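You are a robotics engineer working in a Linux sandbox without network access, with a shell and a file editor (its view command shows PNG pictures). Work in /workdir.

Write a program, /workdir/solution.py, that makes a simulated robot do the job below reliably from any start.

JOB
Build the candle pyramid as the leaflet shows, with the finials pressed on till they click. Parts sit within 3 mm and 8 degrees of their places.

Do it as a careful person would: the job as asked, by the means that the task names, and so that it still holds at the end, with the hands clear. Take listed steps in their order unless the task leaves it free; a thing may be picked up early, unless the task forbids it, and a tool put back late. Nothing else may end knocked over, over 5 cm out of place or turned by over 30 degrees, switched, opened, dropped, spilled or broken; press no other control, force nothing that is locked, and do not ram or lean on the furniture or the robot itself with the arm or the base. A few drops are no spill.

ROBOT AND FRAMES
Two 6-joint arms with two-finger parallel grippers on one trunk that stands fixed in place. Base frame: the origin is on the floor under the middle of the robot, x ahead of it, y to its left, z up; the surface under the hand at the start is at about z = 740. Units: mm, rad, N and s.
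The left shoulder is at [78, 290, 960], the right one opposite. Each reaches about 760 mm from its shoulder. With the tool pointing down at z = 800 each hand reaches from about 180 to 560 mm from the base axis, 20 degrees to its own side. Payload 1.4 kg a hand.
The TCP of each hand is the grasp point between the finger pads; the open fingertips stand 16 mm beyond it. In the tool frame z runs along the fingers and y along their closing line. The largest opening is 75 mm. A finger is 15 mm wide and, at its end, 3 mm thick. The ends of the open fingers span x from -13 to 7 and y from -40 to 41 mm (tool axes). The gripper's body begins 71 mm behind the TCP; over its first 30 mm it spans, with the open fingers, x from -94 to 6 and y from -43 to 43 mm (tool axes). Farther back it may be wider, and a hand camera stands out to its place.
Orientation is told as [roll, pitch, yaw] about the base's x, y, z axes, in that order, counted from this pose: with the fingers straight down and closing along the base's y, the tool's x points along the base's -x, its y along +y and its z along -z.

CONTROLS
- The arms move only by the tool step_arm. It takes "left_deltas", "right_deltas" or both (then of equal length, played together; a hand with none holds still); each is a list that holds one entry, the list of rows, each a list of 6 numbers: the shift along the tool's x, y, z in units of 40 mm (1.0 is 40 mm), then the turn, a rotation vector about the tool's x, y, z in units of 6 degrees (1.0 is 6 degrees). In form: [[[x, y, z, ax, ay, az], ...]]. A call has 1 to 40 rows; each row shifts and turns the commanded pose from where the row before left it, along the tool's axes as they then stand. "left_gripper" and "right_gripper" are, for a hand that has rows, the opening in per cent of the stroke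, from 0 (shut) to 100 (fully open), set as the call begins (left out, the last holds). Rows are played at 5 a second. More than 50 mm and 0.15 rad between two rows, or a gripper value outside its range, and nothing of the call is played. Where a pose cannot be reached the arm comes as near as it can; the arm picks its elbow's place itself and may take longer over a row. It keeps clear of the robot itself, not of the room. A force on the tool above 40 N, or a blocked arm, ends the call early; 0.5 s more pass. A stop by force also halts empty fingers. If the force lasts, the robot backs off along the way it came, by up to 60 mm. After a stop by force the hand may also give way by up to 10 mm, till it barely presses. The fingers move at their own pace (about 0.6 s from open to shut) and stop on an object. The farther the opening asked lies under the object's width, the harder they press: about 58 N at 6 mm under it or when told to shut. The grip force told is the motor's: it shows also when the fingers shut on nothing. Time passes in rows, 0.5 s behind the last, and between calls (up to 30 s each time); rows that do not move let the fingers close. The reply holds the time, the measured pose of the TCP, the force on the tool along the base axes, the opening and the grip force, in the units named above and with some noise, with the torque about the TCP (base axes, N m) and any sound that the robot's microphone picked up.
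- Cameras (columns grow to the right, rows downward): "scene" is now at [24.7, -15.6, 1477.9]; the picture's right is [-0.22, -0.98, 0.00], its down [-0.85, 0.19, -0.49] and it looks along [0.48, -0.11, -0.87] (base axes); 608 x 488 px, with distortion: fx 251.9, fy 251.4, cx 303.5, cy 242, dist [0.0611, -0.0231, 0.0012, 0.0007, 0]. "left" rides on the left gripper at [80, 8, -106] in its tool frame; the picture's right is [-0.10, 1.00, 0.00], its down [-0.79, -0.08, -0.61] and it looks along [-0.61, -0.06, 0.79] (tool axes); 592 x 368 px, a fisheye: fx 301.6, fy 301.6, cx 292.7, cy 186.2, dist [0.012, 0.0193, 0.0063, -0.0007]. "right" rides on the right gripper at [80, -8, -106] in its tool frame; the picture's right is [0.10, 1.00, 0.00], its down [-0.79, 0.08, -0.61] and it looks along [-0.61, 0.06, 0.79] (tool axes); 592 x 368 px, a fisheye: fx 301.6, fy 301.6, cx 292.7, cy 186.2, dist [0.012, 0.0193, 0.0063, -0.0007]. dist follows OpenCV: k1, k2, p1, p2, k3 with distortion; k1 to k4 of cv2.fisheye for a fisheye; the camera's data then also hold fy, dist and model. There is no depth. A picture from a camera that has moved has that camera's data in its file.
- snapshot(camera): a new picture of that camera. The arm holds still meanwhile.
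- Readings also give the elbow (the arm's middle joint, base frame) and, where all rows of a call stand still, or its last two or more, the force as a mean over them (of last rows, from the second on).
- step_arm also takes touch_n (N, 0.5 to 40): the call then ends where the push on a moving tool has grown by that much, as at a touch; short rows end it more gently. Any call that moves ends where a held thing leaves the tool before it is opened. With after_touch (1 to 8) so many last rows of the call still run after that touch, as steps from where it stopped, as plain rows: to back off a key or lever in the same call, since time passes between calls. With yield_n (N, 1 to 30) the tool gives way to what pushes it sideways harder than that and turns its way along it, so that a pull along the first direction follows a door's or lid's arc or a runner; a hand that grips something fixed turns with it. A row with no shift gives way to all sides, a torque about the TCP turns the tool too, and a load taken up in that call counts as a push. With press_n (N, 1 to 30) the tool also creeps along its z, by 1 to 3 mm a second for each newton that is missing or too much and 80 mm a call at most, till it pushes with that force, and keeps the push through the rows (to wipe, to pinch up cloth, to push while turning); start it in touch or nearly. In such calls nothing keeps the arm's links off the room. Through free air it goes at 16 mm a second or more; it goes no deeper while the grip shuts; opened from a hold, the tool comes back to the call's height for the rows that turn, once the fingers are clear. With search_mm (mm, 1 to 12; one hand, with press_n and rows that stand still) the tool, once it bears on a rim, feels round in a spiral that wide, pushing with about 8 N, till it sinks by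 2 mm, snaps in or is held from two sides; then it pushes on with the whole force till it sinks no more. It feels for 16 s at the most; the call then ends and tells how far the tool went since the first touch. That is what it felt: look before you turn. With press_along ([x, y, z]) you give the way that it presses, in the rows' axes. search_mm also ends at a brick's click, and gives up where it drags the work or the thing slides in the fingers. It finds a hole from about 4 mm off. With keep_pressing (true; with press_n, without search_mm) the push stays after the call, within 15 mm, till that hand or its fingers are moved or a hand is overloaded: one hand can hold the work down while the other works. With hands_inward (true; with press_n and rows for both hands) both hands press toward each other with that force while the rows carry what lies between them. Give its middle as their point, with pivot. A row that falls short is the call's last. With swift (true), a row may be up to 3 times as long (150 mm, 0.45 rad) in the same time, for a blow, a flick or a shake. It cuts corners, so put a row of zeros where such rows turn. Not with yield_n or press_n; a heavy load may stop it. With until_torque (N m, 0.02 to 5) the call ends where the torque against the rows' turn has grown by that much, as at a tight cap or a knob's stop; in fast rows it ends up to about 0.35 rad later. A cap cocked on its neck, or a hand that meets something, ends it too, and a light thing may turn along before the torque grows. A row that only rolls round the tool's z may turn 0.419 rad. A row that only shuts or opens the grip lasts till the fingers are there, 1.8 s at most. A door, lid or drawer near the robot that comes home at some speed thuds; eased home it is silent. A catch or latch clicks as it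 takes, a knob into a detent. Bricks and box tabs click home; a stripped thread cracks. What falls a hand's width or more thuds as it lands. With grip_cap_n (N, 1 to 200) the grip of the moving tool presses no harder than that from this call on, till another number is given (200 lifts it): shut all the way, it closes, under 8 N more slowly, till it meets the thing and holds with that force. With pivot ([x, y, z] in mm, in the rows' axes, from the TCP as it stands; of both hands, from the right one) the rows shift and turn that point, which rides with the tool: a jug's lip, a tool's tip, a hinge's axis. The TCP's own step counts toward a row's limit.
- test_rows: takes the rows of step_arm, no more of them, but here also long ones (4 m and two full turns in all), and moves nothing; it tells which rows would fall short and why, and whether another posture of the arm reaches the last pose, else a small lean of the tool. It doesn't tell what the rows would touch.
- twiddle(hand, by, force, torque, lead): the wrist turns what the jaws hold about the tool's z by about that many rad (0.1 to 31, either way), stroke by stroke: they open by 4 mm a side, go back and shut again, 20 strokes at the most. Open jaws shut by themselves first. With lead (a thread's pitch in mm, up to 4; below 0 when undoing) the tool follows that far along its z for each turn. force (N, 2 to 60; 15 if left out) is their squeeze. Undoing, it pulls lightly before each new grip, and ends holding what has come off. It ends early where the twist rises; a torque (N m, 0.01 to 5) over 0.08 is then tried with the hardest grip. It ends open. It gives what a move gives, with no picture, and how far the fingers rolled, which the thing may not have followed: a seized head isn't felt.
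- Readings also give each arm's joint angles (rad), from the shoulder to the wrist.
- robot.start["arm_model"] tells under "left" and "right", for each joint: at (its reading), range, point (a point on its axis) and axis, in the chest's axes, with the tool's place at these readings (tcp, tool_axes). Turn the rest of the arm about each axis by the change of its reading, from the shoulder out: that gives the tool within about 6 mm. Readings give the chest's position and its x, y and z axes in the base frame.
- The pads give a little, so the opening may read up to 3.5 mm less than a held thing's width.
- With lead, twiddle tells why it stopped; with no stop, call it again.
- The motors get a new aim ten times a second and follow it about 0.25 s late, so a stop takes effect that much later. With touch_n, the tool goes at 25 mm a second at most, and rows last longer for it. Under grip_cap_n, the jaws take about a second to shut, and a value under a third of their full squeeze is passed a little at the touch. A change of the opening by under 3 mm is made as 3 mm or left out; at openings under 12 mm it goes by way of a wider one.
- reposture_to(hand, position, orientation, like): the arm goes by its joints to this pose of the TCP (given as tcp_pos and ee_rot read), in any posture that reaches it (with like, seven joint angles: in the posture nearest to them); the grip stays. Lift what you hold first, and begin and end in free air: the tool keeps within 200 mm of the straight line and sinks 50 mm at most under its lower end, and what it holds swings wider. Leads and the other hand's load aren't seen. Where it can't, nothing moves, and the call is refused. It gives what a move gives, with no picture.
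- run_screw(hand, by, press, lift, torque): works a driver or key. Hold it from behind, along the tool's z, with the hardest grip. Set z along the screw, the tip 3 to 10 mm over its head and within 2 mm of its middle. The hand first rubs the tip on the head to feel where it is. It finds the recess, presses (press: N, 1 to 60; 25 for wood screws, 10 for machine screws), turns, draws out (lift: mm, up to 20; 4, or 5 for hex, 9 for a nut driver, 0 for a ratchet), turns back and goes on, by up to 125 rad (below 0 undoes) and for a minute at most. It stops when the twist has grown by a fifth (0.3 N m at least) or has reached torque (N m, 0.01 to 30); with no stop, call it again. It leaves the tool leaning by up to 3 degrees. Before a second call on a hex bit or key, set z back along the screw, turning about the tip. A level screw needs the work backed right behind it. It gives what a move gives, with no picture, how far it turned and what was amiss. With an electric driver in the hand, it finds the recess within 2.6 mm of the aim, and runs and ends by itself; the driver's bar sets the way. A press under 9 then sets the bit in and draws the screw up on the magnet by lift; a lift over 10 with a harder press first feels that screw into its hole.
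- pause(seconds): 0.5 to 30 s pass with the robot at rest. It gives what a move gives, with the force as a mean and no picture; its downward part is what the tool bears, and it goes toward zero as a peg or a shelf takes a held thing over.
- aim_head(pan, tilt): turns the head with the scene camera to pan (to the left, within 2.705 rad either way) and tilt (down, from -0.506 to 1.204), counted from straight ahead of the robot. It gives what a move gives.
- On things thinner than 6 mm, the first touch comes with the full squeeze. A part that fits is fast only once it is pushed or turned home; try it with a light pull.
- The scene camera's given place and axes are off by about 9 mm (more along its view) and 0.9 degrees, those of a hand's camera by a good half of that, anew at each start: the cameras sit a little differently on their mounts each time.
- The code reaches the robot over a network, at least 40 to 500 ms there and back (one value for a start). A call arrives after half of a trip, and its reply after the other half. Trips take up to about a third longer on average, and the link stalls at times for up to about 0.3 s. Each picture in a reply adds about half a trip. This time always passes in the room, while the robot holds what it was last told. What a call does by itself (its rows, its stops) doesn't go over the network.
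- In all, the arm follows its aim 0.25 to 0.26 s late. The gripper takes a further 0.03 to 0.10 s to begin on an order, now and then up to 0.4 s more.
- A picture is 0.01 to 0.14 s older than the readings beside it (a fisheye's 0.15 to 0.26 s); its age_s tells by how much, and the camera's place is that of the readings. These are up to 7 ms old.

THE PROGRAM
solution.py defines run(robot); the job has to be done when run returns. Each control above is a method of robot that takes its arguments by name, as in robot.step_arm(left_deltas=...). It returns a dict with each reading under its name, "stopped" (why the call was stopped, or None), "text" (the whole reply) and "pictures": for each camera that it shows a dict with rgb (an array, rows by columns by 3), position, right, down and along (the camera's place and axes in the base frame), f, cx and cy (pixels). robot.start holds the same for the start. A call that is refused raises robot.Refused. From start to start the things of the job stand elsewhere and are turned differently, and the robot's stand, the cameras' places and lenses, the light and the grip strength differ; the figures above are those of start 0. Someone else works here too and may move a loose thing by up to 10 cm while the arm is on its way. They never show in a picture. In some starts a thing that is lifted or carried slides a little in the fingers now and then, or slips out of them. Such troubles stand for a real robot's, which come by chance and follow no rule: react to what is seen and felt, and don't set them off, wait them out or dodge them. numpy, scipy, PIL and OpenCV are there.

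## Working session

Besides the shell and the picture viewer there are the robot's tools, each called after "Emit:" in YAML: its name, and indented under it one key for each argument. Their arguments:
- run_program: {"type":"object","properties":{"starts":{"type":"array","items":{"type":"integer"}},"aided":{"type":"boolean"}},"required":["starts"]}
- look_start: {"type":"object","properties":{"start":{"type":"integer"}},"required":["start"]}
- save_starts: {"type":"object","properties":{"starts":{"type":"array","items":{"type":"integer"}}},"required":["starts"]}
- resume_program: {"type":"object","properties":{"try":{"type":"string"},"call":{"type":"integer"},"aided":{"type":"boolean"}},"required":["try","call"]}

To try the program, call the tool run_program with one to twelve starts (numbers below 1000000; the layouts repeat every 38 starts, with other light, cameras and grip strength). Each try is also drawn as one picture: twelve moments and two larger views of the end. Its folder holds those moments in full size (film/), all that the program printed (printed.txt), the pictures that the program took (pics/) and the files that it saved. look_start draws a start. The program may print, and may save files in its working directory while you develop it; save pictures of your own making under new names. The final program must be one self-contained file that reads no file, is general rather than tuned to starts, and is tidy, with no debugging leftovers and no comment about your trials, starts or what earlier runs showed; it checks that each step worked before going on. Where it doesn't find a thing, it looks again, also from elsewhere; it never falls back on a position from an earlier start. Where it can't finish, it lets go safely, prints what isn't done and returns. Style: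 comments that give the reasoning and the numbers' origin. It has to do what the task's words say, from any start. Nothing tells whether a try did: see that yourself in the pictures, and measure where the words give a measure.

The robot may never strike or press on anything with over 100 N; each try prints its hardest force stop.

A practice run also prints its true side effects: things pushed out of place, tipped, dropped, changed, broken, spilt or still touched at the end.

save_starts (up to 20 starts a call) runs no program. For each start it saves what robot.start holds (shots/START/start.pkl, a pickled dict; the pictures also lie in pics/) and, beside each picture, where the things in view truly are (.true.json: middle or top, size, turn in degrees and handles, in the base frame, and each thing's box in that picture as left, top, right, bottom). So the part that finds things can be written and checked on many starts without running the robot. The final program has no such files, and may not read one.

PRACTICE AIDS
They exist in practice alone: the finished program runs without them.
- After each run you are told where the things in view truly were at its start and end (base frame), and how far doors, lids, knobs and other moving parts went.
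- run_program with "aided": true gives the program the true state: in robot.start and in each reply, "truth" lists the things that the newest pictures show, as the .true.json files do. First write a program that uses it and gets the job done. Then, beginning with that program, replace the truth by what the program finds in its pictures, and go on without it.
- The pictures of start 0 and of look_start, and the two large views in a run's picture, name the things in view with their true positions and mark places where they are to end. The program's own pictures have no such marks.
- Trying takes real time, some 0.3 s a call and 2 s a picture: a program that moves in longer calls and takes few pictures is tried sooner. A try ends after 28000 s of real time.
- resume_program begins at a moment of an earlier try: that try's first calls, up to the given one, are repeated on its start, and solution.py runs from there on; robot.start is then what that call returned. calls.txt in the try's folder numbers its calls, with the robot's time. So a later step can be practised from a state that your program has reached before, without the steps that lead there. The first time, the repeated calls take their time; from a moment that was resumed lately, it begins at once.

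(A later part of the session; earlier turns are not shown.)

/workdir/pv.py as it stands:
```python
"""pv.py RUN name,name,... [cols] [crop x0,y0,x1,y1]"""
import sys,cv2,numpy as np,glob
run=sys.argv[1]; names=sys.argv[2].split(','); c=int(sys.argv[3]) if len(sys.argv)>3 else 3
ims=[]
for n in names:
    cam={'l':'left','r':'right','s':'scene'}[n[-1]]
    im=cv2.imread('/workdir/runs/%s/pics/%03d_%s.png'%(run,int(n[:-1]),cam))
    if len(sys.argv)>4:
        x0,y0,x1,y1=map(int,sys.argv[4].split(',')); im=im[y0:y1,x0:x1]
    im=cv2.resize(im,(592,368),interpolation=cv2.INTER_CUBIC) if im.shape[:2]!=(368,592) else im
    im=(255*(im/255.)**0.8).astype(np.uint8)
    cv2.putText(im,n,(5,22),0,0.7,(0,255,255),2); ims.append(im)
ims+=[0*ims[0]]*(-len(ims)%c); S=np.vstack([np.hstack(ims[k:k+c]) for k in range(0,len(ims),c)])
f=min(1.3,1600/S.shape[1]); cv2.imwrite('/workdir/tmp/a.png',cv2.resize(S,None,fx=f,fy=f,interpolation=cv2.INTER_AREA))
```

```bash
cd /workdir && cat src/p7_hands.py; sed -n '655,712p' runs/047_start1011/calls.txt | tr '\n' ';'
```

```text
# ---------------------------------------------------------------- handling

# A held part's slack in the tool's axes. The pads leave it least along and about their own plane.
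GRIPPED = np.array([1.0, 0.3, 1.0, 0.5 * DEG, 1.5 * DEG, 0.5 * DEG])
GLIMPSE = 0.05  # the least share of a thing that is worth fitting
AIM = 0.65  # how well a part is lined up before it goes down; the chamfers catch nearly twice that


class Seat(Thing):
    """A place for a part. Its mouths are the heights over it at which the part has to find a hole or a pin."""

    def __init__(self, shape, parent, local, mouths=()):
        super().__init__(shape, local, FIXED, parent)
        self.mouths, self.lift = mouths, max(mouths, default=0) + 22
        self.holds, self.rest = None, 0.0 if mouths else np.inf     # the grasps here, the cost of the way on

    def find_holds(self, arms, relief):
        self.holds = Holds(arms, self, relief, RELEASE_ROOM if self.mouths else PICK_ROOM, max(self.lift, HOVER), False)
        return self.holds

    def tool(self, part, height):
        """The tool's pose that has the held part so high over the seat."""
        return shifted(self.pose @ inverse(part.local), height * UP)

    def offset(self, part):
        return part.place - self.place

    def aside(self, part):
        return np.hypot(*self.offset(part)[:2])

    def has(self, part, within):
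        # No part can be too low, nor can the shaft be aside in its two holes, so that is mostly the look's error.
        x, y, z = part.middle - self.middle
        aside = np.hypot(x, y) * (0.35 if self.shape is SHAFT and within < 10 else 1)
        return np.hypot(aside, max(z, -0.4 * z)) < within and tilt_of(part.pose) < 2 * within * DEG

    def keep(self, part):
        """Counts the part as built in here."""
        part.hang(self.parent, part.pose, SEATED)
        part.foot = self.local[:3, 3]
        part.reseat()


def points_near(things, point):
    """Twenty points on the things, the more of them the nearer to that point."""
    points = np.vstack([moved(thing.pose, thing.shape.skin) for thing in things])
    points = points[np.argsort(np.linalg.norm(points - point, axis=1))]
    return points[np.int32(np.geomspace(0.02, 0.5, 20) * len(points))]


def stands_in(part, rack):
    return part.shape is SHAFT and rack.shape.distance(moved(inverse(rack.pose), part.place[None]))[0] < 1


class Handler(Bench):
    """Looks at parts, picks them up and puts them into their seats."""

    def other(self, arm):
        return self.arms[arm is self.arms[0]]

    def relief(self, without=(), besides=()):
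        things = [thing for thing in self.things if thing not in without and thing.parent not in self.arms]
        return Relief([*things, *besides], self.clutter)

    def unease(self, tools):
        """A cost for tool poses within some 30 degrees of one that had trouble, so that a new try differs."""
        return sum(4 * (np.linalg.norm((tools - pose)[..., 3], axis=-1) < 70)
                   * np.exp(-((tools - pose)[..., :3] ** 2).sum((-1, -2)) / 0.6) for pose in self.mishaps)

    def way(self, arm, goal):
        """The way up, across and down to a set of joint angles, and how near it comes to the other arm."""
        way = over_the_top(arm, goal, self.relief())
        return way, distance_between(arm, np.vstack(way), self.other(arm))

    def travel(self, arm, goal, opening=None):
        (up, across, down), distance = self.way(arm, goal)
        if distance < 12 and distance < distance_between(arm, arm.angles, self.other(arm)) - 3:
            raise Trouble("the arms are in each other's way")
        if len(up) > 1:
            arm.follow(up[1:])
        arm.drop_trim()
        arm.sweep(down[0], opening)
        if len(down) > 1:
            arm.settle(arm.pose_at(down[0]), arm.place, 2.0)
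            arm.follow(down[1:])
        self.check_hold(arm)

    def park(self, arm):
        """Parks the arm, after the other one if that has the freer way."""
        other = self.other(arm)
        if not arm.is_parked():
            distance = self.way(arm, arm.parked)[1]
            if distance < 30 and not other.is_parked() and self.way(other, other.parked)[1] > distance:
                self.travel(other, other.parked)
            self.travel(arm, arm.parked)

    def check_hold(self, arm):
        if arm.held and arm.opening < arm.grip_width - 3:
            name, arm.held = arm.held.shape.name, None
            self.things = [thing for thing in self.things if thing.parent is not arm]
            raise Changed(f"the {name} has left the fingers")

    def look(self, arms, subjects, wary=False, earlier=()):
        """Measures the subjects, and the large things near them, in a new picture of each arm and in earlier ones.

        It gives the quality of each subject in each picture, or nan where it is hidden. A wary
        look does not go by glimpses, and makes sure that those large things have not been moved.
        """
        views = self.views = [*(View(self.picture(arm.name), arm.mount, FIXED, arm) for arm in arms), *earlier]
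        self.check_hold(arms[0])
        for arm, view in zip(arms, views):
            view.screen_with(arm.hand + arm.body() + self.other(arm).hand + [Thing(WRIST, self.other(arm).pose, FIXED)])
        near = sorted((thing for thing in self.large() if thing not in subjects),
                      key=lambda thing: np.linalg.norm(thing.middle - subjects[0].middle))
        pairs, held = [], arms[0].held
        for view in views:
            shown = [thing for thing in near[:3] if visible(view, thing, self.things) > 0.3][:2]
            shown += [thing for thing in subjects if visible(view, thing, self.things) > (0.25 if wary else GLIMPSE)]
            pairs += [(view, thing) for thing in shown]
        slacks = {thing: thing.slack for subject in subjects for thing in subject.chain()
                  if thing in self.things and thing.foot is None}
        best = None
        for doubt in (1, 3, 10):
            # A part may have slid in the fingers or on the bench, so a poor fit gets a wider search.
            for thing in self.things:
                thing.reseat()
            for thing, slack in slacks.items():
                thing.slack = slack * (doubt if thing is held else min(doubt, 3))
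            fits = dict(zip(pairs, measure(pairs, self.things)))
            for thing, slack in slacks.items():
                thing.slack = slack
            # That may also go astray, so it counts only if it fits clearly better.
            merit = sum(fit.quality * min(fit.count / 60, 1) for fit in fits.values())
            if best is None or merit > best[0] + 0.05:
                best = merit, fits, {node: node.local for pair in pairs for end in pair for node in end.chain()}
            _, fits, poses = best
            for node, local in poses.items():
                node.local = local
            telling = {pair: fit.quality for pair, fit in fits.items() if fit.count >= Fit.FEWEST}
            qualities = np.array([[telling.get((view, thing), np.nan) for view in views] for thing in subjects])
            if not (qualities < GOOD).any() or doubt > 1 and ((qualities[-1] > GOOD).any() or not held):
                break
        seen(self, views, fits, subjects)  #DEV
        for arm in arms:
            arm.keep_trim()
        for (_, thing), fit in fits.items() if wary else ():
            if thing not in subjects and fit.share > 0.4 and fit.quality < 0.7 * GOOD:
                raise Changed(f"the {thing.shape.name} is not where it was seen")
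        return qualities

    def see(self, arms, part, landmarks=(), earlier=()):
        """Measures a part against some landmarks. One at least has to show, and the first has to fit if it does."""
        qualities = self.look(arms, [*landmarks, self.whole(part)], earlier=earlier)
        good = (qualities > GOOD).any(1)
        if landmarks and not good[0] and (qualities[0] > 0).any():
            raise Changed("the pyramid is not as it was")
        if part is arms[0].held and not part.shape.is_small and (qualities[-1, 1:] < 0.6 * GOOD).any():
            self.find_swing(part)
            raise Trouble(f"the {part.shape.name} has swung in the fingers")
        if not good[-1] or landmarks and not good[:-1].any():
            raise Trouble(f"the {(landmarks[0] if good[-1] else part).shape.name} is not where it was expected")
        return qualities

    def find_swing(self, part):
        """Finds how far a knock has swung a held part between the pads, which the hand's own camera hardly sees."""
        pads = part.parent.pose @ frame(10 * UP)
        poses = pads @ frame(rotation=turn_y(np.arange(-64, 65, 8) * DEG)) @ inverse(pads) @ part.pose
        for view in self.views:
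            view.hang(None, view.pose, FIXED)
        trials = [double(part, sigmas(4, 3, 3, 3), pose) for pose in poses]
        qualities = [min(fit.quality for fit in measure([(view, trial) for view in self.views[::-1]], self.things))
                     for trial in trials]
        note("  swing", np.array(qualities))  #DEV
        if max(qualities) > GOOD:
            part.hang(part.parent, trials[np.argmax(qualities)].pose, GRIPPED)

    def see_over(self, arms, seat, mouth, doubtful):
        """Measures the held part against its seat. That takes two directions; in doubt, the other hand gives both."""
        qualities = self.see(arms, arms[0].held, self.landmarks(seat))
        if doubtful and seat.shape is TREE:
            self.find_spin()
        blind = visible(self.views[0], self.landmarks(seat)[0], self.things) <= GLIMPSE
        if len(arms) > 1 and (doubtful or blind or not qualities[-1, 1] > GOOD):
            first = self.views[1]
            first.hang(None, first.pose, arms[1].slack)
            self.observe(arms[0], seat, seat.place + (mouth + 5) * UP, first.place)
            self.see(arms, arms[0].held, self.landmarks(seat), [first])

    def landmarks(self, seat):
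        """What shows where a seat is: the pyramid as a whole, then the parts that the new one has to meet."""
        mates = self.all({CROWN: PILLAR, FINIAL: CROWN, SHAFT: TURNTABLE}.get(seat.shape))
        return [self.whole(thing) for thing in dict.fromkeys([self.one(BASE), *mates, seat.parent])]

    def identify(self, arm, part):
        """Makes sure from close by that the part lies as it was thought to. Small ones are easily mistaken."""
        middle, axis = part.middle, part.pose[:3, 2]
        quality, pose = self.look([arm], [part], wary=True)[0, 0], part.pose
        if np.isnan(quality):
            return
        self.things.remove(part)
        if part.shape.is_small or quality < GOOD:
            trials = [self.try_pose(part.shape, guess, self.views, 1.0)
                      for guess in guesses(part.shape, pose, part.shape.rests())]
            quality, pose = max([(quality + 0.05, pose)] + trials, key=lambda trial: trial[0])
        if quality < GOOD + 0.05:
            self.mirages.append(middle)
            raise Changed(f"the {part.shape.name} is not where it was seen")
        part.hang(part.parent, pose, part.slack)
        self.things.append(part)
        if np.linalg.norm(part.middle - middle) > 8 or pose[:3, 2] @ axis < np.cos(15 * DEG):
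            raise Trouble(f"the {part.shape.name} lies otherwise than it seemed")

    def grasp(self, arm, part, tool, opening, width):
        """Grips the part with the tool at that pose, as it is relative to the part. Gives the pose last aimed at."""
        offset, axis = shifted(tool, -part.middle), part.pose[:3, 2]
        self.park(self.other(arm))
        self.travel(arm, arm.angles_at(shifted(tool, HOVER * UP)), opening)
        if any(thing.parent is part for thing in self.things):
            self.see([arm], part)
        else:
            self.identify(arm, part)

        def goal(height):
            swing = wrapped(bearing(part.pose[:3, 2]) - bearing(axis)) * (axis[2] < 0.6)
            return frame(part.middle + height * UP, turn_z(swing)) @ offset

        arm.settle(goal(HOVER), arm.place, 2.0)
        arm.glide(goal(0.5))
        # In the shade between the fingers a dark part shows only faintly.
        if self.look([arm], [self.whole(part)])[0, 0] < 0.6 * GOOD:
            raise Trouble(f"the {part.shape.name} is not between the fingers")
        arm.settle(goal(0), arm.place, 1.2)
        note("   at grasp", arm.place - goal(0)[:3, 3])  #DEV
        arm.grip(0)
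        note("   opening", arm.opening, width, twist_of(inverse(arm.pose) @ part.pose)[:3])  #DEV
        if not width - 5.5 < arm.opening < width + 2:
            shut = arm.opening
            arm.grip(opening)
            raise Trouble(f"the fingers shut to {shut:.0f} mm on the {part.shape.name}")
        return goal(0)

    def take(self, arm, part, crossing):
        """Counts the gripped part as held. The pads have turned it straight about the point between them."""
        local = inverse(arm.pose) @ part.pose
        crossing, axis = moved(local, crossing), local[:3, 2]
        straight = unit(axis * ([0, 1, 0] if abs(axis[1]) > 0.75 else [1, 0, 1]))
        local = frame(crossing * [1, 0, 1], turn_between(axis, straight)) @ shifted(local, -crossing)
        part.hang(arm, arm.pose @ local, GRIPPED)
        arm.held, arm.grip_width = part, arm.opening

    def lift(self, arm):
        """Lifts the held part. The shaft can bind in its sleeve and take the rack along; then both are set down."""
        part, start = arm.held, arm.angles
        sleeves = [Seat(SHAFT, rack, inverse(rack.pose) @ part.pose)
                   for rack in self.all(LONG_RACK) if stands_in(part, rack)]
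        arm.glide(shifted(arm.pose, (56 if sleeves else 30) * UP), 6.0, learn=False)
        for sleeve in sleeves:
            self.look(self.observe(arm, sleeve, part.place), [part])
            if self.has_risen(sleeve.parent, part.pose @ inverse(sleeve.local)):
                arm.follow(between(arm.angles, start, 10), learn=False)
                part.hang(None, sleeve.pose, STANDING)
                self.release(arm)
                raise Changed("the rack has come along with the shaft")
        self.see([arm], part)

    def has_risen(self, rack, pose):
        """Whether the rack fits the latest pictures clearly better near that pose in the air than where it stood."""
        trials = [double(rack, 3 * STANDING), double(rack, sigmas(5, 8, 4, 5), pose)]
        qualities = [max([GOOD] + [fit.quality for fit in measure([(view, trial) for view in self.views], self.things)])
                     for trial in trials]
        note("  rack", np.array(qualities), trials[0].place - rack.place, trials[1].place - rack.place)  #DEV
        return qualities[1] > qualities[0] + 0.05 and trials[1].place[2] > TABLE + 8

    def observe(self, worker, seat, point, first=None):
        """Brings the other hand to where it best sees how far a point is from a first eye, or else the worker's."""
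        arm, relief = self.other(worker), self.relief()
        angles = viewpoints(arm, point)
        angles = angles[body_gaps(arm, angles, hand_points(75)[::12]) > 40]
        angles = np.vstack([some[relief.gaps(arm_points(arm, some), below=22.0) >= 20]
                            for some in np.array_split(angles, 8)])
        eyes = moved(arm.pose_at(angles), arm.mount[None, :3, 3])[:, 0]
        sight = unit(point - (moved(worker.pose, worker.mount[:3, 3]) if first is None else first))
        # The parts' long edges are upright, so a level angle between the two sights counts most.
        merits = np.linalg.norm(np.cross(unit(point - eyes), sight) * [0.5, 0.5, 1], axis=1)
        merits /= (np.linalg.norm(point - eyes, axis=1) + 100) * (1 + self.unease(arm.pose_at(angles)) / 4)
        axis = moved(inverse(arm.pose_at(angles)) @ worker.held.pose, np.outer((0.3, 0.6, 0.9), seat.shape.height * UP))
        for own, at in zip([*FINGERS, PALM], np.outer((-37.5, 37.5, 0), (0, 1, 0))):
            merits *= 1 - 0.7 * own.hides(axis.reshape(-1, 3) - at, arm.mount[:3, 3] - at, 0).reshape(-1, 3).mean(1)
        mates = self.all(PILLAR) if seat.shape is CROWN else [seat.parent]
        blocking = [thing for thing in self.things if thing not in (worker.held, *mates)]
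        blocking += worker.hand + [Thing(WRIST, worker.pose, FIXED)]
        on_part, on_mates = points_near([worker.held], point), points_near(mates, point)
        checked = np.zeros(len(merits), bool)
        while len(merits) and merits.max() > 0:
            best = merits.argmax()
            if checked[best]:
                way = np.vstack(over_the_top(arm, angles[best], relief))
                if distance_between(arm, way, worker) > 45:
                    note("   observer", eyes[best] - point, merits[best] * 300, len(merits), checked.sum())  #DEV
                    self.travel(arm, angles[best], 75)
                    return [worker, arm]
                merits[best] = 0
            elif distance_between(arm, angles[best], worker, seat.offset(worker.held)[2]) > 45:
                same = np.linalg.norm(eyes - eyes[best], axis=1) < 1
                merits[same] *= (unhidden(on_part, eyes[best], blocking + mates)
                                 * (0.2 + unhidden(on_mates, eyes[best], blocking + [worker.held])) / 1.2)
                checked |= same
            else:
                merits[best] = 0
        return [worker]

    def place(self, arm, seat):
        """Brings the held part into the seat, but for a last bit that it slides by itself. Gives the watching arms."""
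        part, arms = arm.held, [arm]
        # A shaft that was taken anew may still be through the crown.
        mouths = [mouth for mouth in seat.mouths if mouth < seat.offset(part)[2] + 20 or seat.aside(part) > 10]
        if len(mouths) == len(seat.mouths):
            self.travel(arm, arm.angles_at(seat.tool(part, seat.lift)))
            arm.settle(seat.tool(part, seat.lift), part.place, 2.0)
        if seat.parent:
            arms = self.observe(arm, seat, seat.place + (np.mean(mouths or 10) + 5) * UP)
            self.see(arms, part, self.landmarks(seat))
        else:
            self.look(arms, [part])
        if not mouths:
            arm.settle(seat.tool(part, seat.lift), part.place, 1.0)
            arm.glide(seat.tool(part, -2), 5.0, learn=False)
        for mouth in mouths:
            if not any(self.enter(arms, seat, mouth, attempt > 0) for attempt in range(4)):
                raise Trouble(f"the {part.shape.name} does not go in")
        if seat.offset(part)[2] > 4.5 and part.shape not in (TREE, PILLAR, FINIAL, SHAFT):
            step = arm.nudge(seat.tool(part, 1), part.place, 1.0, 0, 1.5 * DEG)
            arm.follow(between(arm.angles, arm.angles + step, 4), learn=False)
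            note("   lowered", seat.offset(part))  #DEV
        return arms

    def enter(self, arms, seat, mouth, doubtful):
        """Lines the held part up over a mouth and dips it in. If it meets the rim, it is raised again."""
        arm, part = arms[0], arms[0].held
        if np.isinf(pose_costs(arm, seat.tool(part, 1)[None], self.relief(), arm.opening + 2, 0, 0)[0]):
            raise Trouble(f"the {part.shape.name} has slid in the fingers")
        # The crown meets four tenons at once and the shaft two holes, so these two have to be straighter.
        askew = (0.5 if part.shape in (CROWN, SHAFT) else 1.2) * DEG
        if seat.offset(part)[2] > mouth + 11:
            arm.settle(seat.tool(part, seat.offset(part)[2]), part.place, 2.0, askew=askew)
            arm.glide(seat.tool(part, mouth + 6), 6.0)
        # At its second mouth the shaft is led by the first, where nudges would mostly bind it.
        led = mouth < seat.mouths[0]
        for attempt in range(3 if led else 6):
            arc = arm.rates(part.place)[:, 1]
            if attempt or not led:
                goal = shifted(seat.tool(part, mouth), 5 * arc / arc[2])
                arm.settle(goal, part.place, (0.65 + led) * AIM, 2.5, askew)
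            self.see_over(arms, seat, mouth, doubtful)
            arc, over = arm.rates(part.place)[:, 1], seat.offset(part)[2] - mouth
            miss = np.hypot(*(seat.offset(part) - arc / arc[2] * over)[:2])
            tilt = turn_vector(part.pose[:3, :3] @ seat.pose[:3, :3].T) * [1, 1, part.shape is CROWN]
            note("   miss", (seat.offset(part) - arc / arc[2] * over)[:2], "h", over, tilt / DEG)  #DEV
            if miss > 15:
                raise Trouble(f"the {part.shape.name} has been pushed aside")
            if miss < (1 + led) * AIM and 0.5 < over < 9 and np.linalg.norm(tilt) < (1.5 + led) * askew:
                break
        if miss > 2.5 * (1 + led) * AIM or over > 12 or np.linalg.norm(tilt) > 3 * DEG:
            return False
        for _ in range(2):
            if seat.offset(part)[2] > mouth - 2:
                arm.dip(seat.offset(part)[2] - mouth + 4, part.place)
                note("   dipped", seat.offset(part) - mouth * UP)  #DEV
        self.look(arms, [*self.landmarks(seat), part])
        note("   seen", seat.offset(part) - mouth * UP)  #DEV
        depth, aside = mouth - seat.offset(part)[2], seat.aside(part)
        # The turntable tips under a tree before its peg is far in.
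        deep = depth > 1.5 and aside < (min(1 + 0.4 * depth, 3) if part.shape is TREE else 3)
        caught = depth > 0.7 and aside < (2 if led or part.shape in (PILLAR, CANDLE) else 1) * AIM
        if (deep or caught) and (part.shape is not PILLAR or self.press(arm, seat)):
            return True
        arm.glide(shifted(arm.pose, (mouth + 7 - seat.offset(part)[2]) * UP), 4.0, learn=False)
        return False

    def press(self, arm, seat):
        """Presses the held part down ever harder, and tells whether that has worked.

        A finial has to click, a candle has to reach the bottom, and a pillar has to be so far in that it cannot topple.
        """
        part, home = arm.held, False
        # Taking back a push of over 20 N can pop a finial off again, so a new grasp is tried first.
        most = min(20 + 8 * part.presses, 40) if part.shape is FINIAL else 40
        part.presses += 1
        with contextlib.suppress(Stopped):
            for force in (3, 6, 9) if part.shape is PILLAR else range(4, most + 1, 4):
                arm.push(force, part.place, 2.0 * (force < 10 and part.shape is not FINIAL))
                note("   push", force, seat.offset(part))  #DEV
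                height = seat.offset(part)[2] + Arm.GIVE * force
                home = {PILLAR: height < 7, CANDLE: force >= 12 and height < 1}.get(part.shape, part.clicked)
                if home:
                    break
        home = home or part.clicked
        arm.relax()
        return home

    def release(self, arm):
        try:
            with contextlib.suppress(Stopped):
                arm.relax()
            arm.grip(arm.opening + 2 + RELEASE_ROOM)
        finally:
            arm.held = None
        arm.follow(ascent(arm, arm.angles, self.relief(), 3)[1:])
655 1350.7 s reposture_to;656 1356.7 s step_arm;657 1363.1 s step_arm;658 1364.8 s step_arm;659 1367.8 s step_arm;660 1368.0 s snapshot;661 1371.8 s step_arm;662 1377.9 s step_arm;663 1378.1 s snapshot;664 1381.4 s step_arm;665 1381.5 s snapshot;666 1384.9 s step_arm;667 1385.0 s snapshot;668 1389.8 s step_arm;669 1390.0 s snapshot;670 1393.5 s step_arm;671 1393.7 s snapshot;672 1396.6 s step_arm;673 1396.8 s snapshot;674 1401.1 s step_arm;675 1401.3 s snapshot;676 1404.7 s step_arm;677 1404.9 s snapshot;678 1409.2 s step_arm;679 1409.4 s snapshot;680 1414.3 s step_arm;681 1414.5 s snapshot;682 1418.8 s step_arm;683 1423.7 s step_arm;684 1423.9 s snapshot;685 1427.2 s step_arm;686 1427.4 s snapshot;687 1431.7 s step_arm;688 1431.9 s snapshot;689 1435.2 s step_arm;690 1435.4 s snapshot;691 1440.5 s step_arm;692 1440.7 s snapshot;693 1445.0 s step_arm;694 1445.2 s snapshot;695 1451.3 s step_arm;696 1451.5 s snapshot;697 1456.3 s step_arm;698 1486.0 s step_arm;699 1487.7 s step_arm;700 1489.3 s step_arm;701 1491.0 s step_arm;702 1492.7 s step_arm;703 1495.5 s step_arm;704 1495.7 s snapshot;705 1497.8 s step_arm;706 1500.3 s step_arm;707 1500.5 s snapshot;708 1502.3 s step_arm;709 1504.0 s step_arm;710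 1505.6 s step_arm;711 1507.3 s step_arm;712 1509.7 s step_arm;
```

```bash
cd /workdir && cat src/p4_arm.py; cat src/dev_job.py src/dev_rec.py src/p9_run.py
```

```text
# ---------------------------------------------------------------- arms

# Lengths and ranges follow from the robot's arm model. The joints are, in this order: swivel,
# shoulder, elbow, wrist, sideways wrist and roll, signed so that both arms are alike.
LINKS, KINK = np.array([264.0, np.hypot(60, 245), 74.0]), np.arctan2(60, 245)
TOOL = np.array([44.0, 0.0, 166.4])
# The elbow is kept bent: near straight, the least error in an aim swings it far, or flips it.
LOWEST = np.array([-2.0, -1.535, KINK + 0.3, -1.535, -1.535, -2.059])
HIGHEST = np.array([2.0, 2.059, 3.0, 1.535, 1.535, 2.059])


def slopes(angles):
    """How far upper arm, forearm and wrist link lean from straight up."""
    return np.cumsum(angles[..., 1:4], -1) - [0, KINK, 0]


def skeleton(angles):
    """The elbow and the two wrist joints, counted from the arm's root."""
    out, up = (np.cumsum(LINKS * part(slopes(angles)), -1)[..., None] for part in (np.sin, np.cos))
    return (20 + out) * level(angles[..., :1]) + up * UP


def tool_pose(angles):
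    rotation = turn_z(angles[..., 0]) @ turn_y(slopes(angles)[..., 2]) @ turn_x(angles[..., 4]) @ turn_z(angles[..., 5])
    return frame(skeleton(angles)[..., 2, :] + rotation @ TOOL, rotation)


def tool_angles(pose):
    """The inverse of tool_pose. Out of reach, the elbow comes out straight, which is past its range."""
    joint = pose[..., :3, 3] - pose[..., :3, :3] @ TOOL
    swivel = bearing(joint)
    rest = turn_z(-swivel) @ pose[..., :3, :3]
    slope = np.arctan2(rest[..., 0, 2], rest[..., 2, 2]) % (2 * np.pi)
    out = np.hypot(joint[..., 0], joint[..., 1]) - 20 - LINKS[2] * np.sin(slope)
    up = joint[..., 2] - LINKS[2] * np.cos(slope)
    bend = np.arccos(np.clip((out ** 2 + up ** 2 - LINKS[:2] @ LINKS[:2]) / (2 * LINKS[0] * LINKS[1]), -1, 1))
    shoulder = np.arctan2(out, up) - np.arctan2(LINKS[1] * np.sin(bend), LINKS[0] + LINKS[1] * np.cos(bend))
    return np.stack([swivel, shoulder, bend + KINK, slope - shoulder - bend - KINK,
                     -np.arcsin(rest[..., 1, 2].clip(-1, 1)), np.arctan2(rest[..., 1, 0], rest[..., 1, 1])], -1)


def leeway(angles):
    """How far the joints are from the ends of their ranges, at the least."""
    return np.minimum(angles - LOWEST, HIGHEST - angles).min(-1)


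def weight_levers(angles):
    """About how the hand's weight loads each joint, scaled to a range of order one."""
    sines = np.sin(slopes(angles))
    wrist = (LINKS[2] + 80 * np.cos(angles[..., 4])) * sines[..., 2]
    elbow = wrist + LINKS[1] * sines[..., 1]
    shoulder = elbow + LINKS[0] * sines[..., 0]
    sideways = np.sin(angles[..., 4]) * np.cos(slopes(angles)[..., 2])
    return np.stack([0 * wrist, (shoulder - 350) / 400, elbow / 250 - 1, wrist / 150, sideways, 0 * wrist], -1)


def between(start, end, count):
    return start + (end - start) * np.arange(1, count + 1)[:, None] / count


def strides(start, end, length, angle):
    """How many steps of at most that length and turn the tool needs between two sets of joint angles."""
    poses = tool_pose(np.linspace(start, end, 7))
    steps = twist_of(inverse(poses[:-1]) @ poses[1:]).reshape(-1, 2, 3)
    return int((6 * np.linalg.norm(steps, axis=2) / [length, angle]).max()) + 1


class Calibration:
    """What an arm's readings get wrong, as numbers in units of their usual size."""
    SIZES = np.r_[np.array([1.5, 1.5, 1.5, 4, 2.5, 3]) * DEG,   # zero of each joint
                  np.full(4, 0.7 * DEG),                        # sag of the four loaded joints
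                  np.full(3, 0.001),                            # play of the wrist's joints
                  12, 12, 5,                                    # place of the arm's root
                  sigmas(1, 3, 0.25, 0.1)]                      # the tool, where its camera sees it
    USUAL_PLAY = np.array([3.3, 0, 0, 2.2, 2.2, 1.5]) / 1000

    def __init__(self, side, numbers):
        self.numbers = numbers
        self.zeros, sag, play, root, seat = np.split(numbers * self.SIZES, [6, 10, 13, 16])
        self.sag, self.play = np.r_[0, sag, 0], self.USUAL_PLAY + np.r_[0, 0, 0, play]
        self.root, self.seat = root + [60, 300 * side, 960], twist(seat)

    def pose(self, angles):
        return shifted(tool_pose(angles + self.zeros + self.sag * weight_levers(angles)), self.root) @ self.seat

    def angles(self, pose):
        true = tool_angles(shifted(pose @ inverse(self.seat), -self.root))
        angles = true - self.zeros
        angles -= self.sag * weight_levers(angles - self.sag * weight_levers(angles))
        return np.where(true[..., 2:3] > KINK + 1e-3, angles, true)


class Stopped(Trouble):
    """The robot ended a move before its last row."""


class Arm(Node):
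    """One arm. As a node it is the true pose of its tool, as well as that is known.

    A joint moves only while its aim leads it by more than its friction allows. So a joint that
    is to move gets that lead, and one that is to stay gets too little, which locks it. What is
    read is the motor, which has play; so a locked motor is still held to a known side of its play.
    """
    STIFFNESS = np.array([80, 80, 80, 10, 10, 10]) * 1000.0     # N mm / rad, from pushes on the bench
    FRICTION = np.array([13.5, 26, 19, 22, 22, 17]) / 1000      # the usual lead at which a joint begins to move
    HOLD = np.array([0.6, 0, 0, 0.25, 0.5, 0.5])                # of the friction; weight does it for the others
    LOADED = np.array([0, 0.88, 0.7, 0.3, 0, 0])                # how friction grows with the weight's lever
    WEIGHT_AT = np.array([-25, 0, -100])                        # about the middle of the hand, in the tool's frame
    GIVE = 0.25                                                 # mm / N by which the readings sink under a push
    SCATTER = 0.6                                               # mm by which the robot misses each new aim

    def __init__(self, robot, name):
        super().__init__(np.eye(4), sigmas(2.5, 2, 0.3, 0.3))
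        self.robot, self.name, self.side = robot, name, 1 if name == "left" else -1
        self.calibration = Calibration(self.side, np.zeros(len(Calibration.SIZES)))
        # The camera's nominal seat, as the robot's description gives it.
        self.mount = frame([80, 8 * self.side, -106], turn_z((90 + 5.6 * self.side) * DEG) @ turn_x(-37.66 * DEG))
        self.fingers = [Thing(shape, np.eye(4), FIXED, self) for shape in FINGERS]
        self.hand = self.fingers + [Thing(PALM, np.eye(4), FIXED, self)]
        self.parked = np.array([0.7 * self.side, 0.1, 1.65, 1.2, 0, 0])
        self.held, self.grip_width = None, 0.0
        self.pops = 0               # how many finials it has bumped loose
        self.trim = np.eye(4)       # what the last look has changed in the tool's pose
        self.sense = np.ones(6)     # to which side of its play each motor is held
        # For each joint: the lead at which it rests unloaded, and the further lead that friction takes.
        self.leads = np.c_[np.zeros(6), self.FRICTION]
        self.doubt = np.tile(np.diag([0.005, 0.005]) ** 2, (6, 1, 1))
        self.read(robot.start)
        self.aim, self.calls_since_pin = self.motors, np.inf

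    def motors_in(self, reply):
        """The joint readings, sharpened with the tool's pose, which is told in finer steps."""
        told, flip = reply[self.name + "_joint angles"], -self.side
        angles = np.array([flip * told[0], told[1], told[3], told[4], flip * (told[5] - np.pi / 2), flip * told[6]])
        rotation = Rotation.from_euler("xyz", reply[self.name + "_ee_rot"]).as_matrix() @ attitude(0, 0)
        pose = frame(np.subtract(reply[self.name + "_tcp_pos"], [60, 300 * self.side, 960]), rotation)
        misfits = twist_of(inverse(pose) @ tool_pose(angles + 1e-5 * np.eye(7, 6))) / np.repeat([0.1, 0.001], 3)
        rates = np.r_[(misfits[:6] - misfits[6]).T / 1e-5, np.eye(6) / 0.0006]
        return angles - np.linalg.lstsq(rates, np.r_[misfits[6], np.zeros(6)], rcond=None)[0]

    def read(self, reply):
        self.motors, self.readings = self.motors_in(reply), reply[self.name + "_joint angles"]
        self.opening = reply[self.name + "_opening"]
        for side, finger in zip((-1, 1), self.fingers):
            finger.local = frame([0, side * self.opening / 2, 0])
        self.local = self.pose_at(self.angles)

    @property
    def angles(self):
        return self.motors - self.calibration.play * self.sense

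    def body(self):
        """The parts of the robot's body that hide the near bench from this hand's camera."""
        middle = self.calibration.root + [-60, -300 * self.side, TABLE - 960]
        return ([Thing(PEDESTAL, frame(middle + [60, y, 0]), FIXED) for y in (-300, 300)]
                + [Thing(PLATE, frame(middle + [0, y, 0]), FIXED) for y in range(-300, 301, 100)])

    def leeway(self, angles):
        """How far the joints are from their ends. The wrist meets its stop early if it is bent more than is read."""
        return leeway(angles + np.eye(6)[3] * max(self.calibration.zeros[3] + 0.03, 0))

    def is_parked(self):
        return np.abs(self.angles - self.parked).max() < 0.1

    def pose_at(self, angles):
        pose = self.calibration.pose(angles)
        return frame(pose[..., :3, 3] + self.trim[:3, 3], self.trim[:3, :3] @ pose[..., :3, :3])

    def angles_at(self, pose):
        plain = frame(pose[..., :3, 3] - self.trim[:3, 3], self.trim[:3, :3].T @ pose[..., :3, :3])
        return self.calibration.angles(plain)

    def keep_trim(self):
        """Keeps what a look has changed in the tool's pose, for the moves near here."""
        plain = self.calibration.pose(self.angles)
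        self.trim = frame(self.local[:3, 3] - plain[:3, 3], self.local[:3, :3] @ plain[:3, :3].T)

    def drop_trim(self):
        self.trim = np.eye(4)
        self.local = self.pose_at(self.angles)

    def rates(self, point):
        """How a point that rides with the tool moves with each joint, in mm / rad."""
        places = moved(self.pose_at(self.angles + 1e-5 * np.eye(6)), moved(inverse(self.pose), point)[None])
        return (places[:, 0] - point).T / 1e-5

    def play(self, aims, opening=None):
        """Sends aims for the joints as rows, split where a row would be over the robot's limits."""
        rows = [self.aim]
        for aim in np.clip(aims, LOWEST + 0.003, HIGHEST - 0.003):
            rows.extend(between(rows[-1], aim, strides(rows[-1], aim, 48, 0.145)))
        poses = tool_pose(np.array(rows))
        deltas = (twist_of(inverse(poses[:-1]) @ poses[1:]) / np.repeat([40, 6 * DEG], 3)).round(7)
        grip = {} if opening is None else {self.name + "_gripper": float(np.clip(opening / 0.75, 0, 100))}
        for first in range(0, len(deltas), 40):
            reply = self.robot.step_arm(**{self.name + "_deltas": [deltas[first:first + 40].tolist()]}, **grip)
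            self.listen(reply)
            if reply.get("heard") or reply["stopped"] or "short by" in reply["text"]: note(" HEARD", reply.get("heard"), reply["stopped"], *re.findall(r"row \d+:.*", reply["text"])[:1])  #DEV
            self.calls_since_pin += 1
            self.read(reply)
            self.check_rows(reply, rows[first:])
        self.aim = rows[-1]

    def listen(self, reply):
        """A finial snaps on and pops off: the held one, or one that this arm has bumped, which may snap back."""
        own = self.held and self.held.shape is FINIAL
        for sound in re.findall("snap|click|pop", str(reply.get("heard"))):
            if sound == "pop" and own and self.held.clicked:
                self.held.clicked = False
            elif sound == "pop":
                self.pops += 1
            elif self.pops:
                self.pops -= 1
            elif own:
                self.held.clicked = True

    def check_rows(self, reply, rows):
        """Raises if the robot has not played all rows, after working out where that has left its aim."""
        short = re.search(r"row (\d+): [^;]*; short by ([\d.]+) mm and ([\d.]+) rad", reply["text"])
        if reply["stopped"] or "as far as the arm can" in reply["text"] and not short:
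            self.aim = self.motors.copy()
        elif short:
            start, end = rows[int(short[1]) - 1:][:2]
            # The shortfall is told in whole millimetres and degrees.
            row = twist_of(inverse(tool_pose(start)) @ tool_pose(end)).reshape(2, 3)
            length, shortfall = np.linalg.norm(row, axis=1) / [1, DEG], [float(short[2]), float(short[3]) / DEG]
            self.aim = end + (start - end) * min(length @ shortfall / (length @ length + 1e-9), 1)
        else:
            return
        self.calls_since_pin = np.inf
        raise Stopped(f"the {self.name} arm stopped: {reply['stopped'] or 'a row fell short'}")

    def pin_aim(self):
        """Tells the robot the aim outright. Rows are only steps, so their errors add up, to 10 mm in 400 calls."""
        pose = shifted(tool_pose(self.aim), [60, 300 * self.side, 960])
        orientation = Rotation.from_matrix(pose[:3, :3] @ attitude(0, 0)).as_euler("xyz")
        with contextlib.suppress(self.robot.Refused):
            reply = self.robot.reposture_to(hand=self.name, position=pose[:3, 3].tolist(),
                                            orientation=orientation.tolist(), like=list(self.readings))
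            note("  pin", self.name, (self.motors_in(reply) - self.motors) * 1000, reply["stopped"])  #DEV
            self.read(reply)
            self.calls_since_pin = np.inf if reply["stopped"] else 0

    def scatter(self):
        """By how much each joint misses: its share of the robot's scatter, and its own stick and slip."""
        steps = tool_angles(shifted(tool_pose(self.angles), 0.01 * np.eye(3))) - self.angles
        return np.hypot(np.linalg.norm(steps, axis=0) * self.SCATTER / 0.01, 0.0015)

    def follow(self, path, opening=None, learn=True):
        """Moves the joints through a path, a row to each point. Contact would spoil the learning."""
        start = here = self.angles
        if leeway(np.array(path)).min() < min(leeway(start), 0) - 0.01:
            raise Trouble(f"the {self.name} arm does not reach")
        if self.held and self.held.clicked and np.any(path != start):
            raise Trouble(f"the {self.held.shape.name} has snapped on early")
        rest, hold, way, aims = self.leads[:, 0], self.HOLD * self.sense, np.zeros(6), []
        for goal in path:
            way = np.where(np.abs(goal - here) > 0.001, np.sign(goal - here), way)
            here = np.where(way * (goal - here) > 0, goal, here)
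            friction = self.leads[:, 1] * self.loading(here)
            if not aims:
                # A first row takes up the play and most of the friction, so that all joints set off together.
                aims.append(start + rest + friction * np.where(way, 0.75 * way, hold))
            aims.append(here + rest + friction * np.where(way, way, hold))
        self.play(aims + [aims[-1], here + rest + friction * hold], opening)
        self.doubt += np.diag([0.002, 0.003]) ** 2 * (np.abs(here - start).max() + 0.03)
        if learn:
            self.learn(aims[-1], way * self.loading(here))

    def loading(self, angles):
        return 1 + self.LOADED * weight_levers(angles)

    def learn(self, aim, way):
        """A Kalman step on the leads of the joints that have just been sent that way."""
        scatter = self.scatter()
        for joint in np.flatnonzero(way):
            rate = np.array([1, way[joint]])
            spread = np.sqrt(rate @ self.doubt[joint] @ rate + scatter[joint] ** 2)
            gain = self.doubt[joint] @ rate / spread ** 2
            error = np.clip(aim[joint] - self.angles[joint] - rate @ self.leads[joint], -3 * spread, 3 * spread)
            self.doubt[joint] -= np.outer(gain, rate @ self.doubt[joint])
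            if way[joint] * self.HOLD[joint] * self.sense[joint] < 0 < way[joint] * error:
                # Falling short says nothing of the friction here: with too much of it, the hold pulls the joint back.
                gain = np.array([gain @ rate, 0])
            self.leads[joint] += gain * error
            if abs(error) > 2.5 * spread:   # if that comes again, it is learnt faster
                self.doubt[joint] += np.diag([0.002, 0.003]) ** 2
        self.leads[:, 1] = self.leads[:, 1].clip(0.35 * self.FRICTION, 2 * self.FRICTION)

    def sweep(self, goal, opening=None):
        """Moves briskly to a set of joint angles. There the motors are held the way they bear the hand's weight."""
        if self.calls_since_pin > 20:
            self.pin_aim()
        start = self.angles
        heights = moved(tool_pose(goal + self.calibration.zeros + 1e-3 * np.eye(7, 6)), self.WEIGHT_AT[None])[:, 0, 2]
        self.sense = np.where(heights[:6] > heights[6] - 1e-9, 1, -1)
        shares = np.cumsum([0.35, 0.7] + [1] * max(strides(start, goal, 36, 0.11) - 2, 0) + [0.65, 0.3, 0.1])
        self.follow(start + (goal - start) * shares[:, None] / shares[-1], opening)

    def glide(self, goal, stride=10.0, **options):
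        """Moves the tool in a straight line, by that many mm a row, and eases in at the end."""
        step = twist_of(inverse(self.pose) @ goal)
        count = int(max(np.linalg.norm(step[:3]) / stride, np.linalg.norm(step[3:]) / 0.05))
        shares = np.cumsum([1] * count + [0.7, 0.3])
        path = self.angles_at(self.pose @ np.array([twist(step * share / shares[-1]) for share in shares]))
        # A joint with hardly any way to go would stray farther than that, so it stays locked.
        self.follow(np.where(np.abs(path - self.angles).max(0) < 0.004, self.angles, path), **options)

    def settle(self, goal, point, within, along=1.3, askew=1.2 * DEG):
        """Nudges the tool till a point that rides with it is within so many mm of where the goal puts it.

        Along the shoulder's arc it may be off by more, since the shoulder is what lowers it in the end.
        """
        point, boost, leads, misses = moved(inverse(self.pose), point), np.zeros(6), self.leads.copy(), []
        for attempt in range(14):
            miss = moved(goal, point) - moved(self.pose, point)
            tilt = turn_vector(self.pose[:3, :3] @ goal[:3, :3].T)
            misses.append(miss)
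            if attempt > 2 and miss[2] < -1.5 and np.linalg.norm(miss) > 3 + 2 * np.ptp(misses[-4:], axis=0).max():
                # It rests on something, and what it has learnt from that is wrong.
                self.leads = leads
                self.relax()
                break
            if attempt < 8 and (np.linalg.norm(tilt) > 1.3 * askew or np.linalg.norm(miss) > 6):
                self.follow(between(self.angles, self.angles_at(goal), 3))
                continue
            # The more nudges have missed, the likelier the next one makes it worse.
            arc, enough = unit(self.rates(moved(self.pose, point))[:, 1]), within * (1 + (attempt / 10) ** 3)
            if np.linalg.norm(np.cross(miss, arc)) < enough and abs(miss @ arc) < max(enough, along):
                break
            step, before = self.nudge(goal, moved(self.pose, point), within, along, askew), self.angles
            self.follow(between(before, before + step + np.sign(step) * boost, 2))
            boost = np.where(np.abs(self.angles - before) < 0.0007, boost + 0.0008, 0) * (step != 0)
        note("    settle", attempt, miss, tilt / DEG)  #DEV
        if np.linalg.norm(moved(goal, point) - moved(self.pose, point)) > 6:
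            raise Trouble(f"the {self.name} arm does not get to where it is sent")

    def nudge(self, goal, point, within, along, askew):
        """The step of the shoulder and two more joints that mends the miss with the least scatter and tilt."""
        miss, rates = moved(goal @ inverse(self.pose), point) - point, self.rates(point)
        tilt, arc = turn_vector(self.pose[:3, :3] @ goal[:3, :3].T), unit(rates[:, 1])
        axes = turn_vector(self.pose_at(self.angles + 1e-5 * np.eye(6))[:, :3, :3] @ self.pose[:3, :3].T) / 1e-5
        levers = np.linalg.norm(np.cross(rates.T, arc), axis=1)
        scatter, choices = self.scatter() * np.hypot(levers, 0.3 * arc @ rates), []
        for pair in itertools.combinations((0, 2, 3, 4, 5), 2):
            step = np.zeros(6)
            step[[1, *pair]] = np.linalg.lstsq(rates[:, [1, *pair]], miss, rcond=1e-6)[0]
            step[np.abs(step) * levers < 0.6 * within] = 0
            rest = (miss - rates @ step) @ arc
            step[1] = rest / np.linalg.norm(rates[:, 1])
            cost = (scatter[step != 0] ** 2).sum() + ((miss - rates @ step) ** 2).sum()
            cost += (np.linalg.norm(tilt + step @ axes) / askew) ** 4 + 100 * (leeway(self.angles + step) < 0)
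            step[1] *= abs(rest) > 0.7 * along
            choices.append((cost, np.sign(step) * np.maximum(np.abs(step), 0.0011)))
        return min(choices, key=lambda choice: choice[0])[1]

    def dip(self, depth, point):
        """Lowers the point by the shoulder alone, since one joint cannot stray from its arc."""
        self.follow(between(self.angles, self.angles - np.eye(6)[1] * depth / self.rates(point)[2, 1], 3), learn=False)

    def relax(self):
        """Takes back a push, slowly, lest the arm springs up. After a stop the robot has done so itself."""
        if np.any(self.aim != self.motors):
            hold = self.leads[:, 1] * self.loading(self.angles) * self.HOLD * self.sense
            self.play(between(self.aim, self.angles + self.leads[:, 0] + hold, 6))

    def grip(self, opening):
        """Moves the fingers. A jolt as they touch may stop the call halfway, so it is then given again."""
        for _ in range(3):
            with contextlib.suppress(Stopped):
                return self.play([self.aim] * 4, opening)
        raise Trouble(f"the {self.name} hand is caught")

    def push(self, force, point, stir=0.0):
        """Pushes down at a point with that force, through the joints' stiffness.

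        A small sideways force that goes round once helps a peg off the chamfer that it rests on.
        """
        forces = np.r_[stir * level(np.arange(8 * (stir > 0)) * 45 * DEG), np.zeros((1, 3))] - force * UP
        leads = forces @ self.rates(point) / self.STIFFNESS
        friction = self.leads[:, 1] * self.loading(self.angles)
        aims = self.motors + self.leads[:, 0] + leads + np.clip(leads, -friction, friction)
        self.play(np.r_[between(self.aim, aims[0], 4), aims[1:]])


import io, os
LOG=open('log.txt','w'); CLOCK=[None]; SEEN=[0]
def note(*a): print('%4d'%(CLOCK[0].n if CLOCK[0] else 0),*['%.2f'%x if isinstance(x,(float,np.floating)) else x for x in a],file=LOG,flush=True)
def sounds(t): return [l[:90] for l in dict.fromkeys(t.split("\n")) if any(w in l.lower() for w in('sound','click','thud','slid','slip','heard'))]
def seen(b,views,fits,subjects):
    SEEN[0]+=1; ims=[]
    for v in views:
        F=[f for (w,t),f in fits.items() if w is v]; c=v.project(subjects[-1].place*.6+subjects[-1].middle*.4); R=110 if subjects[-1].shape.radius<30 else 170
        im=cv2.resize((np.clip((v.rgb/255.)**.75*1.15,0,1)*255).astype(np.uint8),None,fx=3,fy=3,interpolation=cv2.INTER_CUBIC)
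        for f in F:
            W=getattr(f,'weights',None)
            if W is None or len(W)!=len(f.pixels): W=np.zeros(len(f.pixels))
            for p,w in zip(f.pixels,W): cv2.circle(im,tuple(int(x) for x in((p+.5)*3-.5)*16),22,(0,255,255) if w>.4 else (255,0,255),-1,cv2.LINE_AA,4)
        c=np.clip(c,R,v.size-R).astype(int); im=im[3*(c[1]-R):3*(c[1]+R),3*(c[0]-R):3*(c[0]+R)][::-1,::-1,::-1]
        ims.append(cv2.resize(im,(600,600),interpolation=cv2.INTER_AREA))
    cv2.imwrite('look%03d.jpg'%SEEN[0],np.hstack(ims))
    note('  look',SEEN[0],' | '.join(' '.join('%s%d'%(t.shape.name[:2],f.quality*100) for (w,t),f in fits.items() if w is v) for v in views),
         'arm',twist_of(inverse(views[0].parent.pose_at(views[0].parent.angles))@views[0].parent.local)[:3].round(1))
class Pick(pickle.Pickler):
    def persistent_id(s,o):
        if isinstance(o,Recorder): return ('robot',)
        if isinstance(o,Shape): return ('shape',ALL_SHAPES.index(o))
        if isinstance(o,type) and globals().get(o.__name__) is o and o.__module__==Shape.__module__: return ('class',o.__name__)
class Unpick(pickle.Unpickler):
    def persistent_load(s,p): return CLOCK[0] if p[0]=='robot' else ALL_SHAPES[p[1]] if p[0]=='shape' else globals()[p[1]]
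ALL_SHAPES=[BASE,TURNTABLE,CROWN,WHEEL,PILLAR,CANDLE,TREE,FINIAL,SHAFT,WIDE_RACK,LONG_RACK,LEAFLET,SLEEVE,*FINGERS,PALM,WRIST,CUP,BAR]
def checkpoint(b,label=''):
    v,b.views=b.views,[]
    with open('state%d.pkl'%CLOCK[0].n,'wb') as f: Pick(f).dump(b)
    b.views=v; note('CHECKPOINT',label,'t=%.0f'%CLOCK[0].time,'cpu=%.0f'%time.process_time(),'mem=%d'%(__import__('resource').getrusage(0).ru_maxrss/1024))
    if os.path.exists('/workdir/tmp/stop_at') and label==open('/workdir/tmp/stop_at').read().strip(): raise RuntimeError('stop at')
def begin(robot,cls):
    CLOCK[0]=r=Recorder(robot)
    if robot.start['time_s']>1:
        f=open('/workdir/tmp/resume.txt').read().strip(); r.n=int(f.split('state')[-1][:-4]); b=Unpick(open(f,'rb')).load(); b.__class__=cls
        if not hasattr(b,'casts'): b.casts=old_casts(f)
        for a in b.arms:
            if not hasattr(a,'calls_since_pin'): a.calls_since_pin=np.inf; a.readings=robot.start[a.name+'_joint angles']
        return b
    return cls(r)
def old_casts(f):
    import glob
    return {c:bench_tint(cv2.imread(sorted(glob.glob(os.path.dirname(f)+'/pics/*_%s.*g'%c))[0])[...,::-1]) for c in('left','right','scene')}
import pickle, time, sys, traceback
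np.set_printoptions(precision=2, suppress=True, linewidth=200)
class Recorder:
    def __init__(s, robot):
        s.robot, s.start, s.Refused, s.f, s.n, s.time = robot, robot.start, robot.Refused, open('rec.pkl', 'wb'), 0, 0
        s.truth = robot.start.get('truth'); s.keep('start', {}, robot.start)
    def keep(s, name, k, r):
        for p in r.get('pictures', {}).values(): p['number'] = s.n
        s.time = r.get('time_s', s.time); s.truth = r.get('truth') or s.truth
        r = dict(r); r['pictures'] = {c: {a: b for a, b in p.items() if a != 'rgb'} for c, p in r.get('pictures', {}).items()}
        pickle.dump((name, k, r), s.f); s.f.flush()
    def __getattr__(s, name):
        if name.startswith('__'): raise AttributeError(name)
        def call(**k):
            r = getattr(s.robot, name)(**k); s.n += 1; s.keep(name, k, r); return r
        return call
def run(robot):
    """Builds the pyramid. If that fails, it puts down what it holds, parks the arms and says what is missing."""
    builder = Builder(robot)
    try:
        builder.build()
        print("The pyramid is built.")
    except (Trouble, robot.Refused) as trouble:
        print(f"Giving up: {trouble}.")
        for _ in range(3):
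            with contextlib.suppress(Trouble, robot.Refused):
                builder.back_off(True)
        for shape, *_ in STEPS:
            missing = COUNTS[shape] - sum(part.foot is not None for part in builder.all(shape))
            if missing:
                print(f"Not done: {missing} x {shape.name}.")
```

```bash
cd /workdir && python pv.py 047_start1011 681r,685r,682l,686l 2 200,0,540,210; cp tmp/a.png tmp/b.png; python pv.py 047_start1011 745r,776r,777l,791r,857r,858l,878r,887r,897r,898l,954l,955r 3
```

```text
(no output)
```

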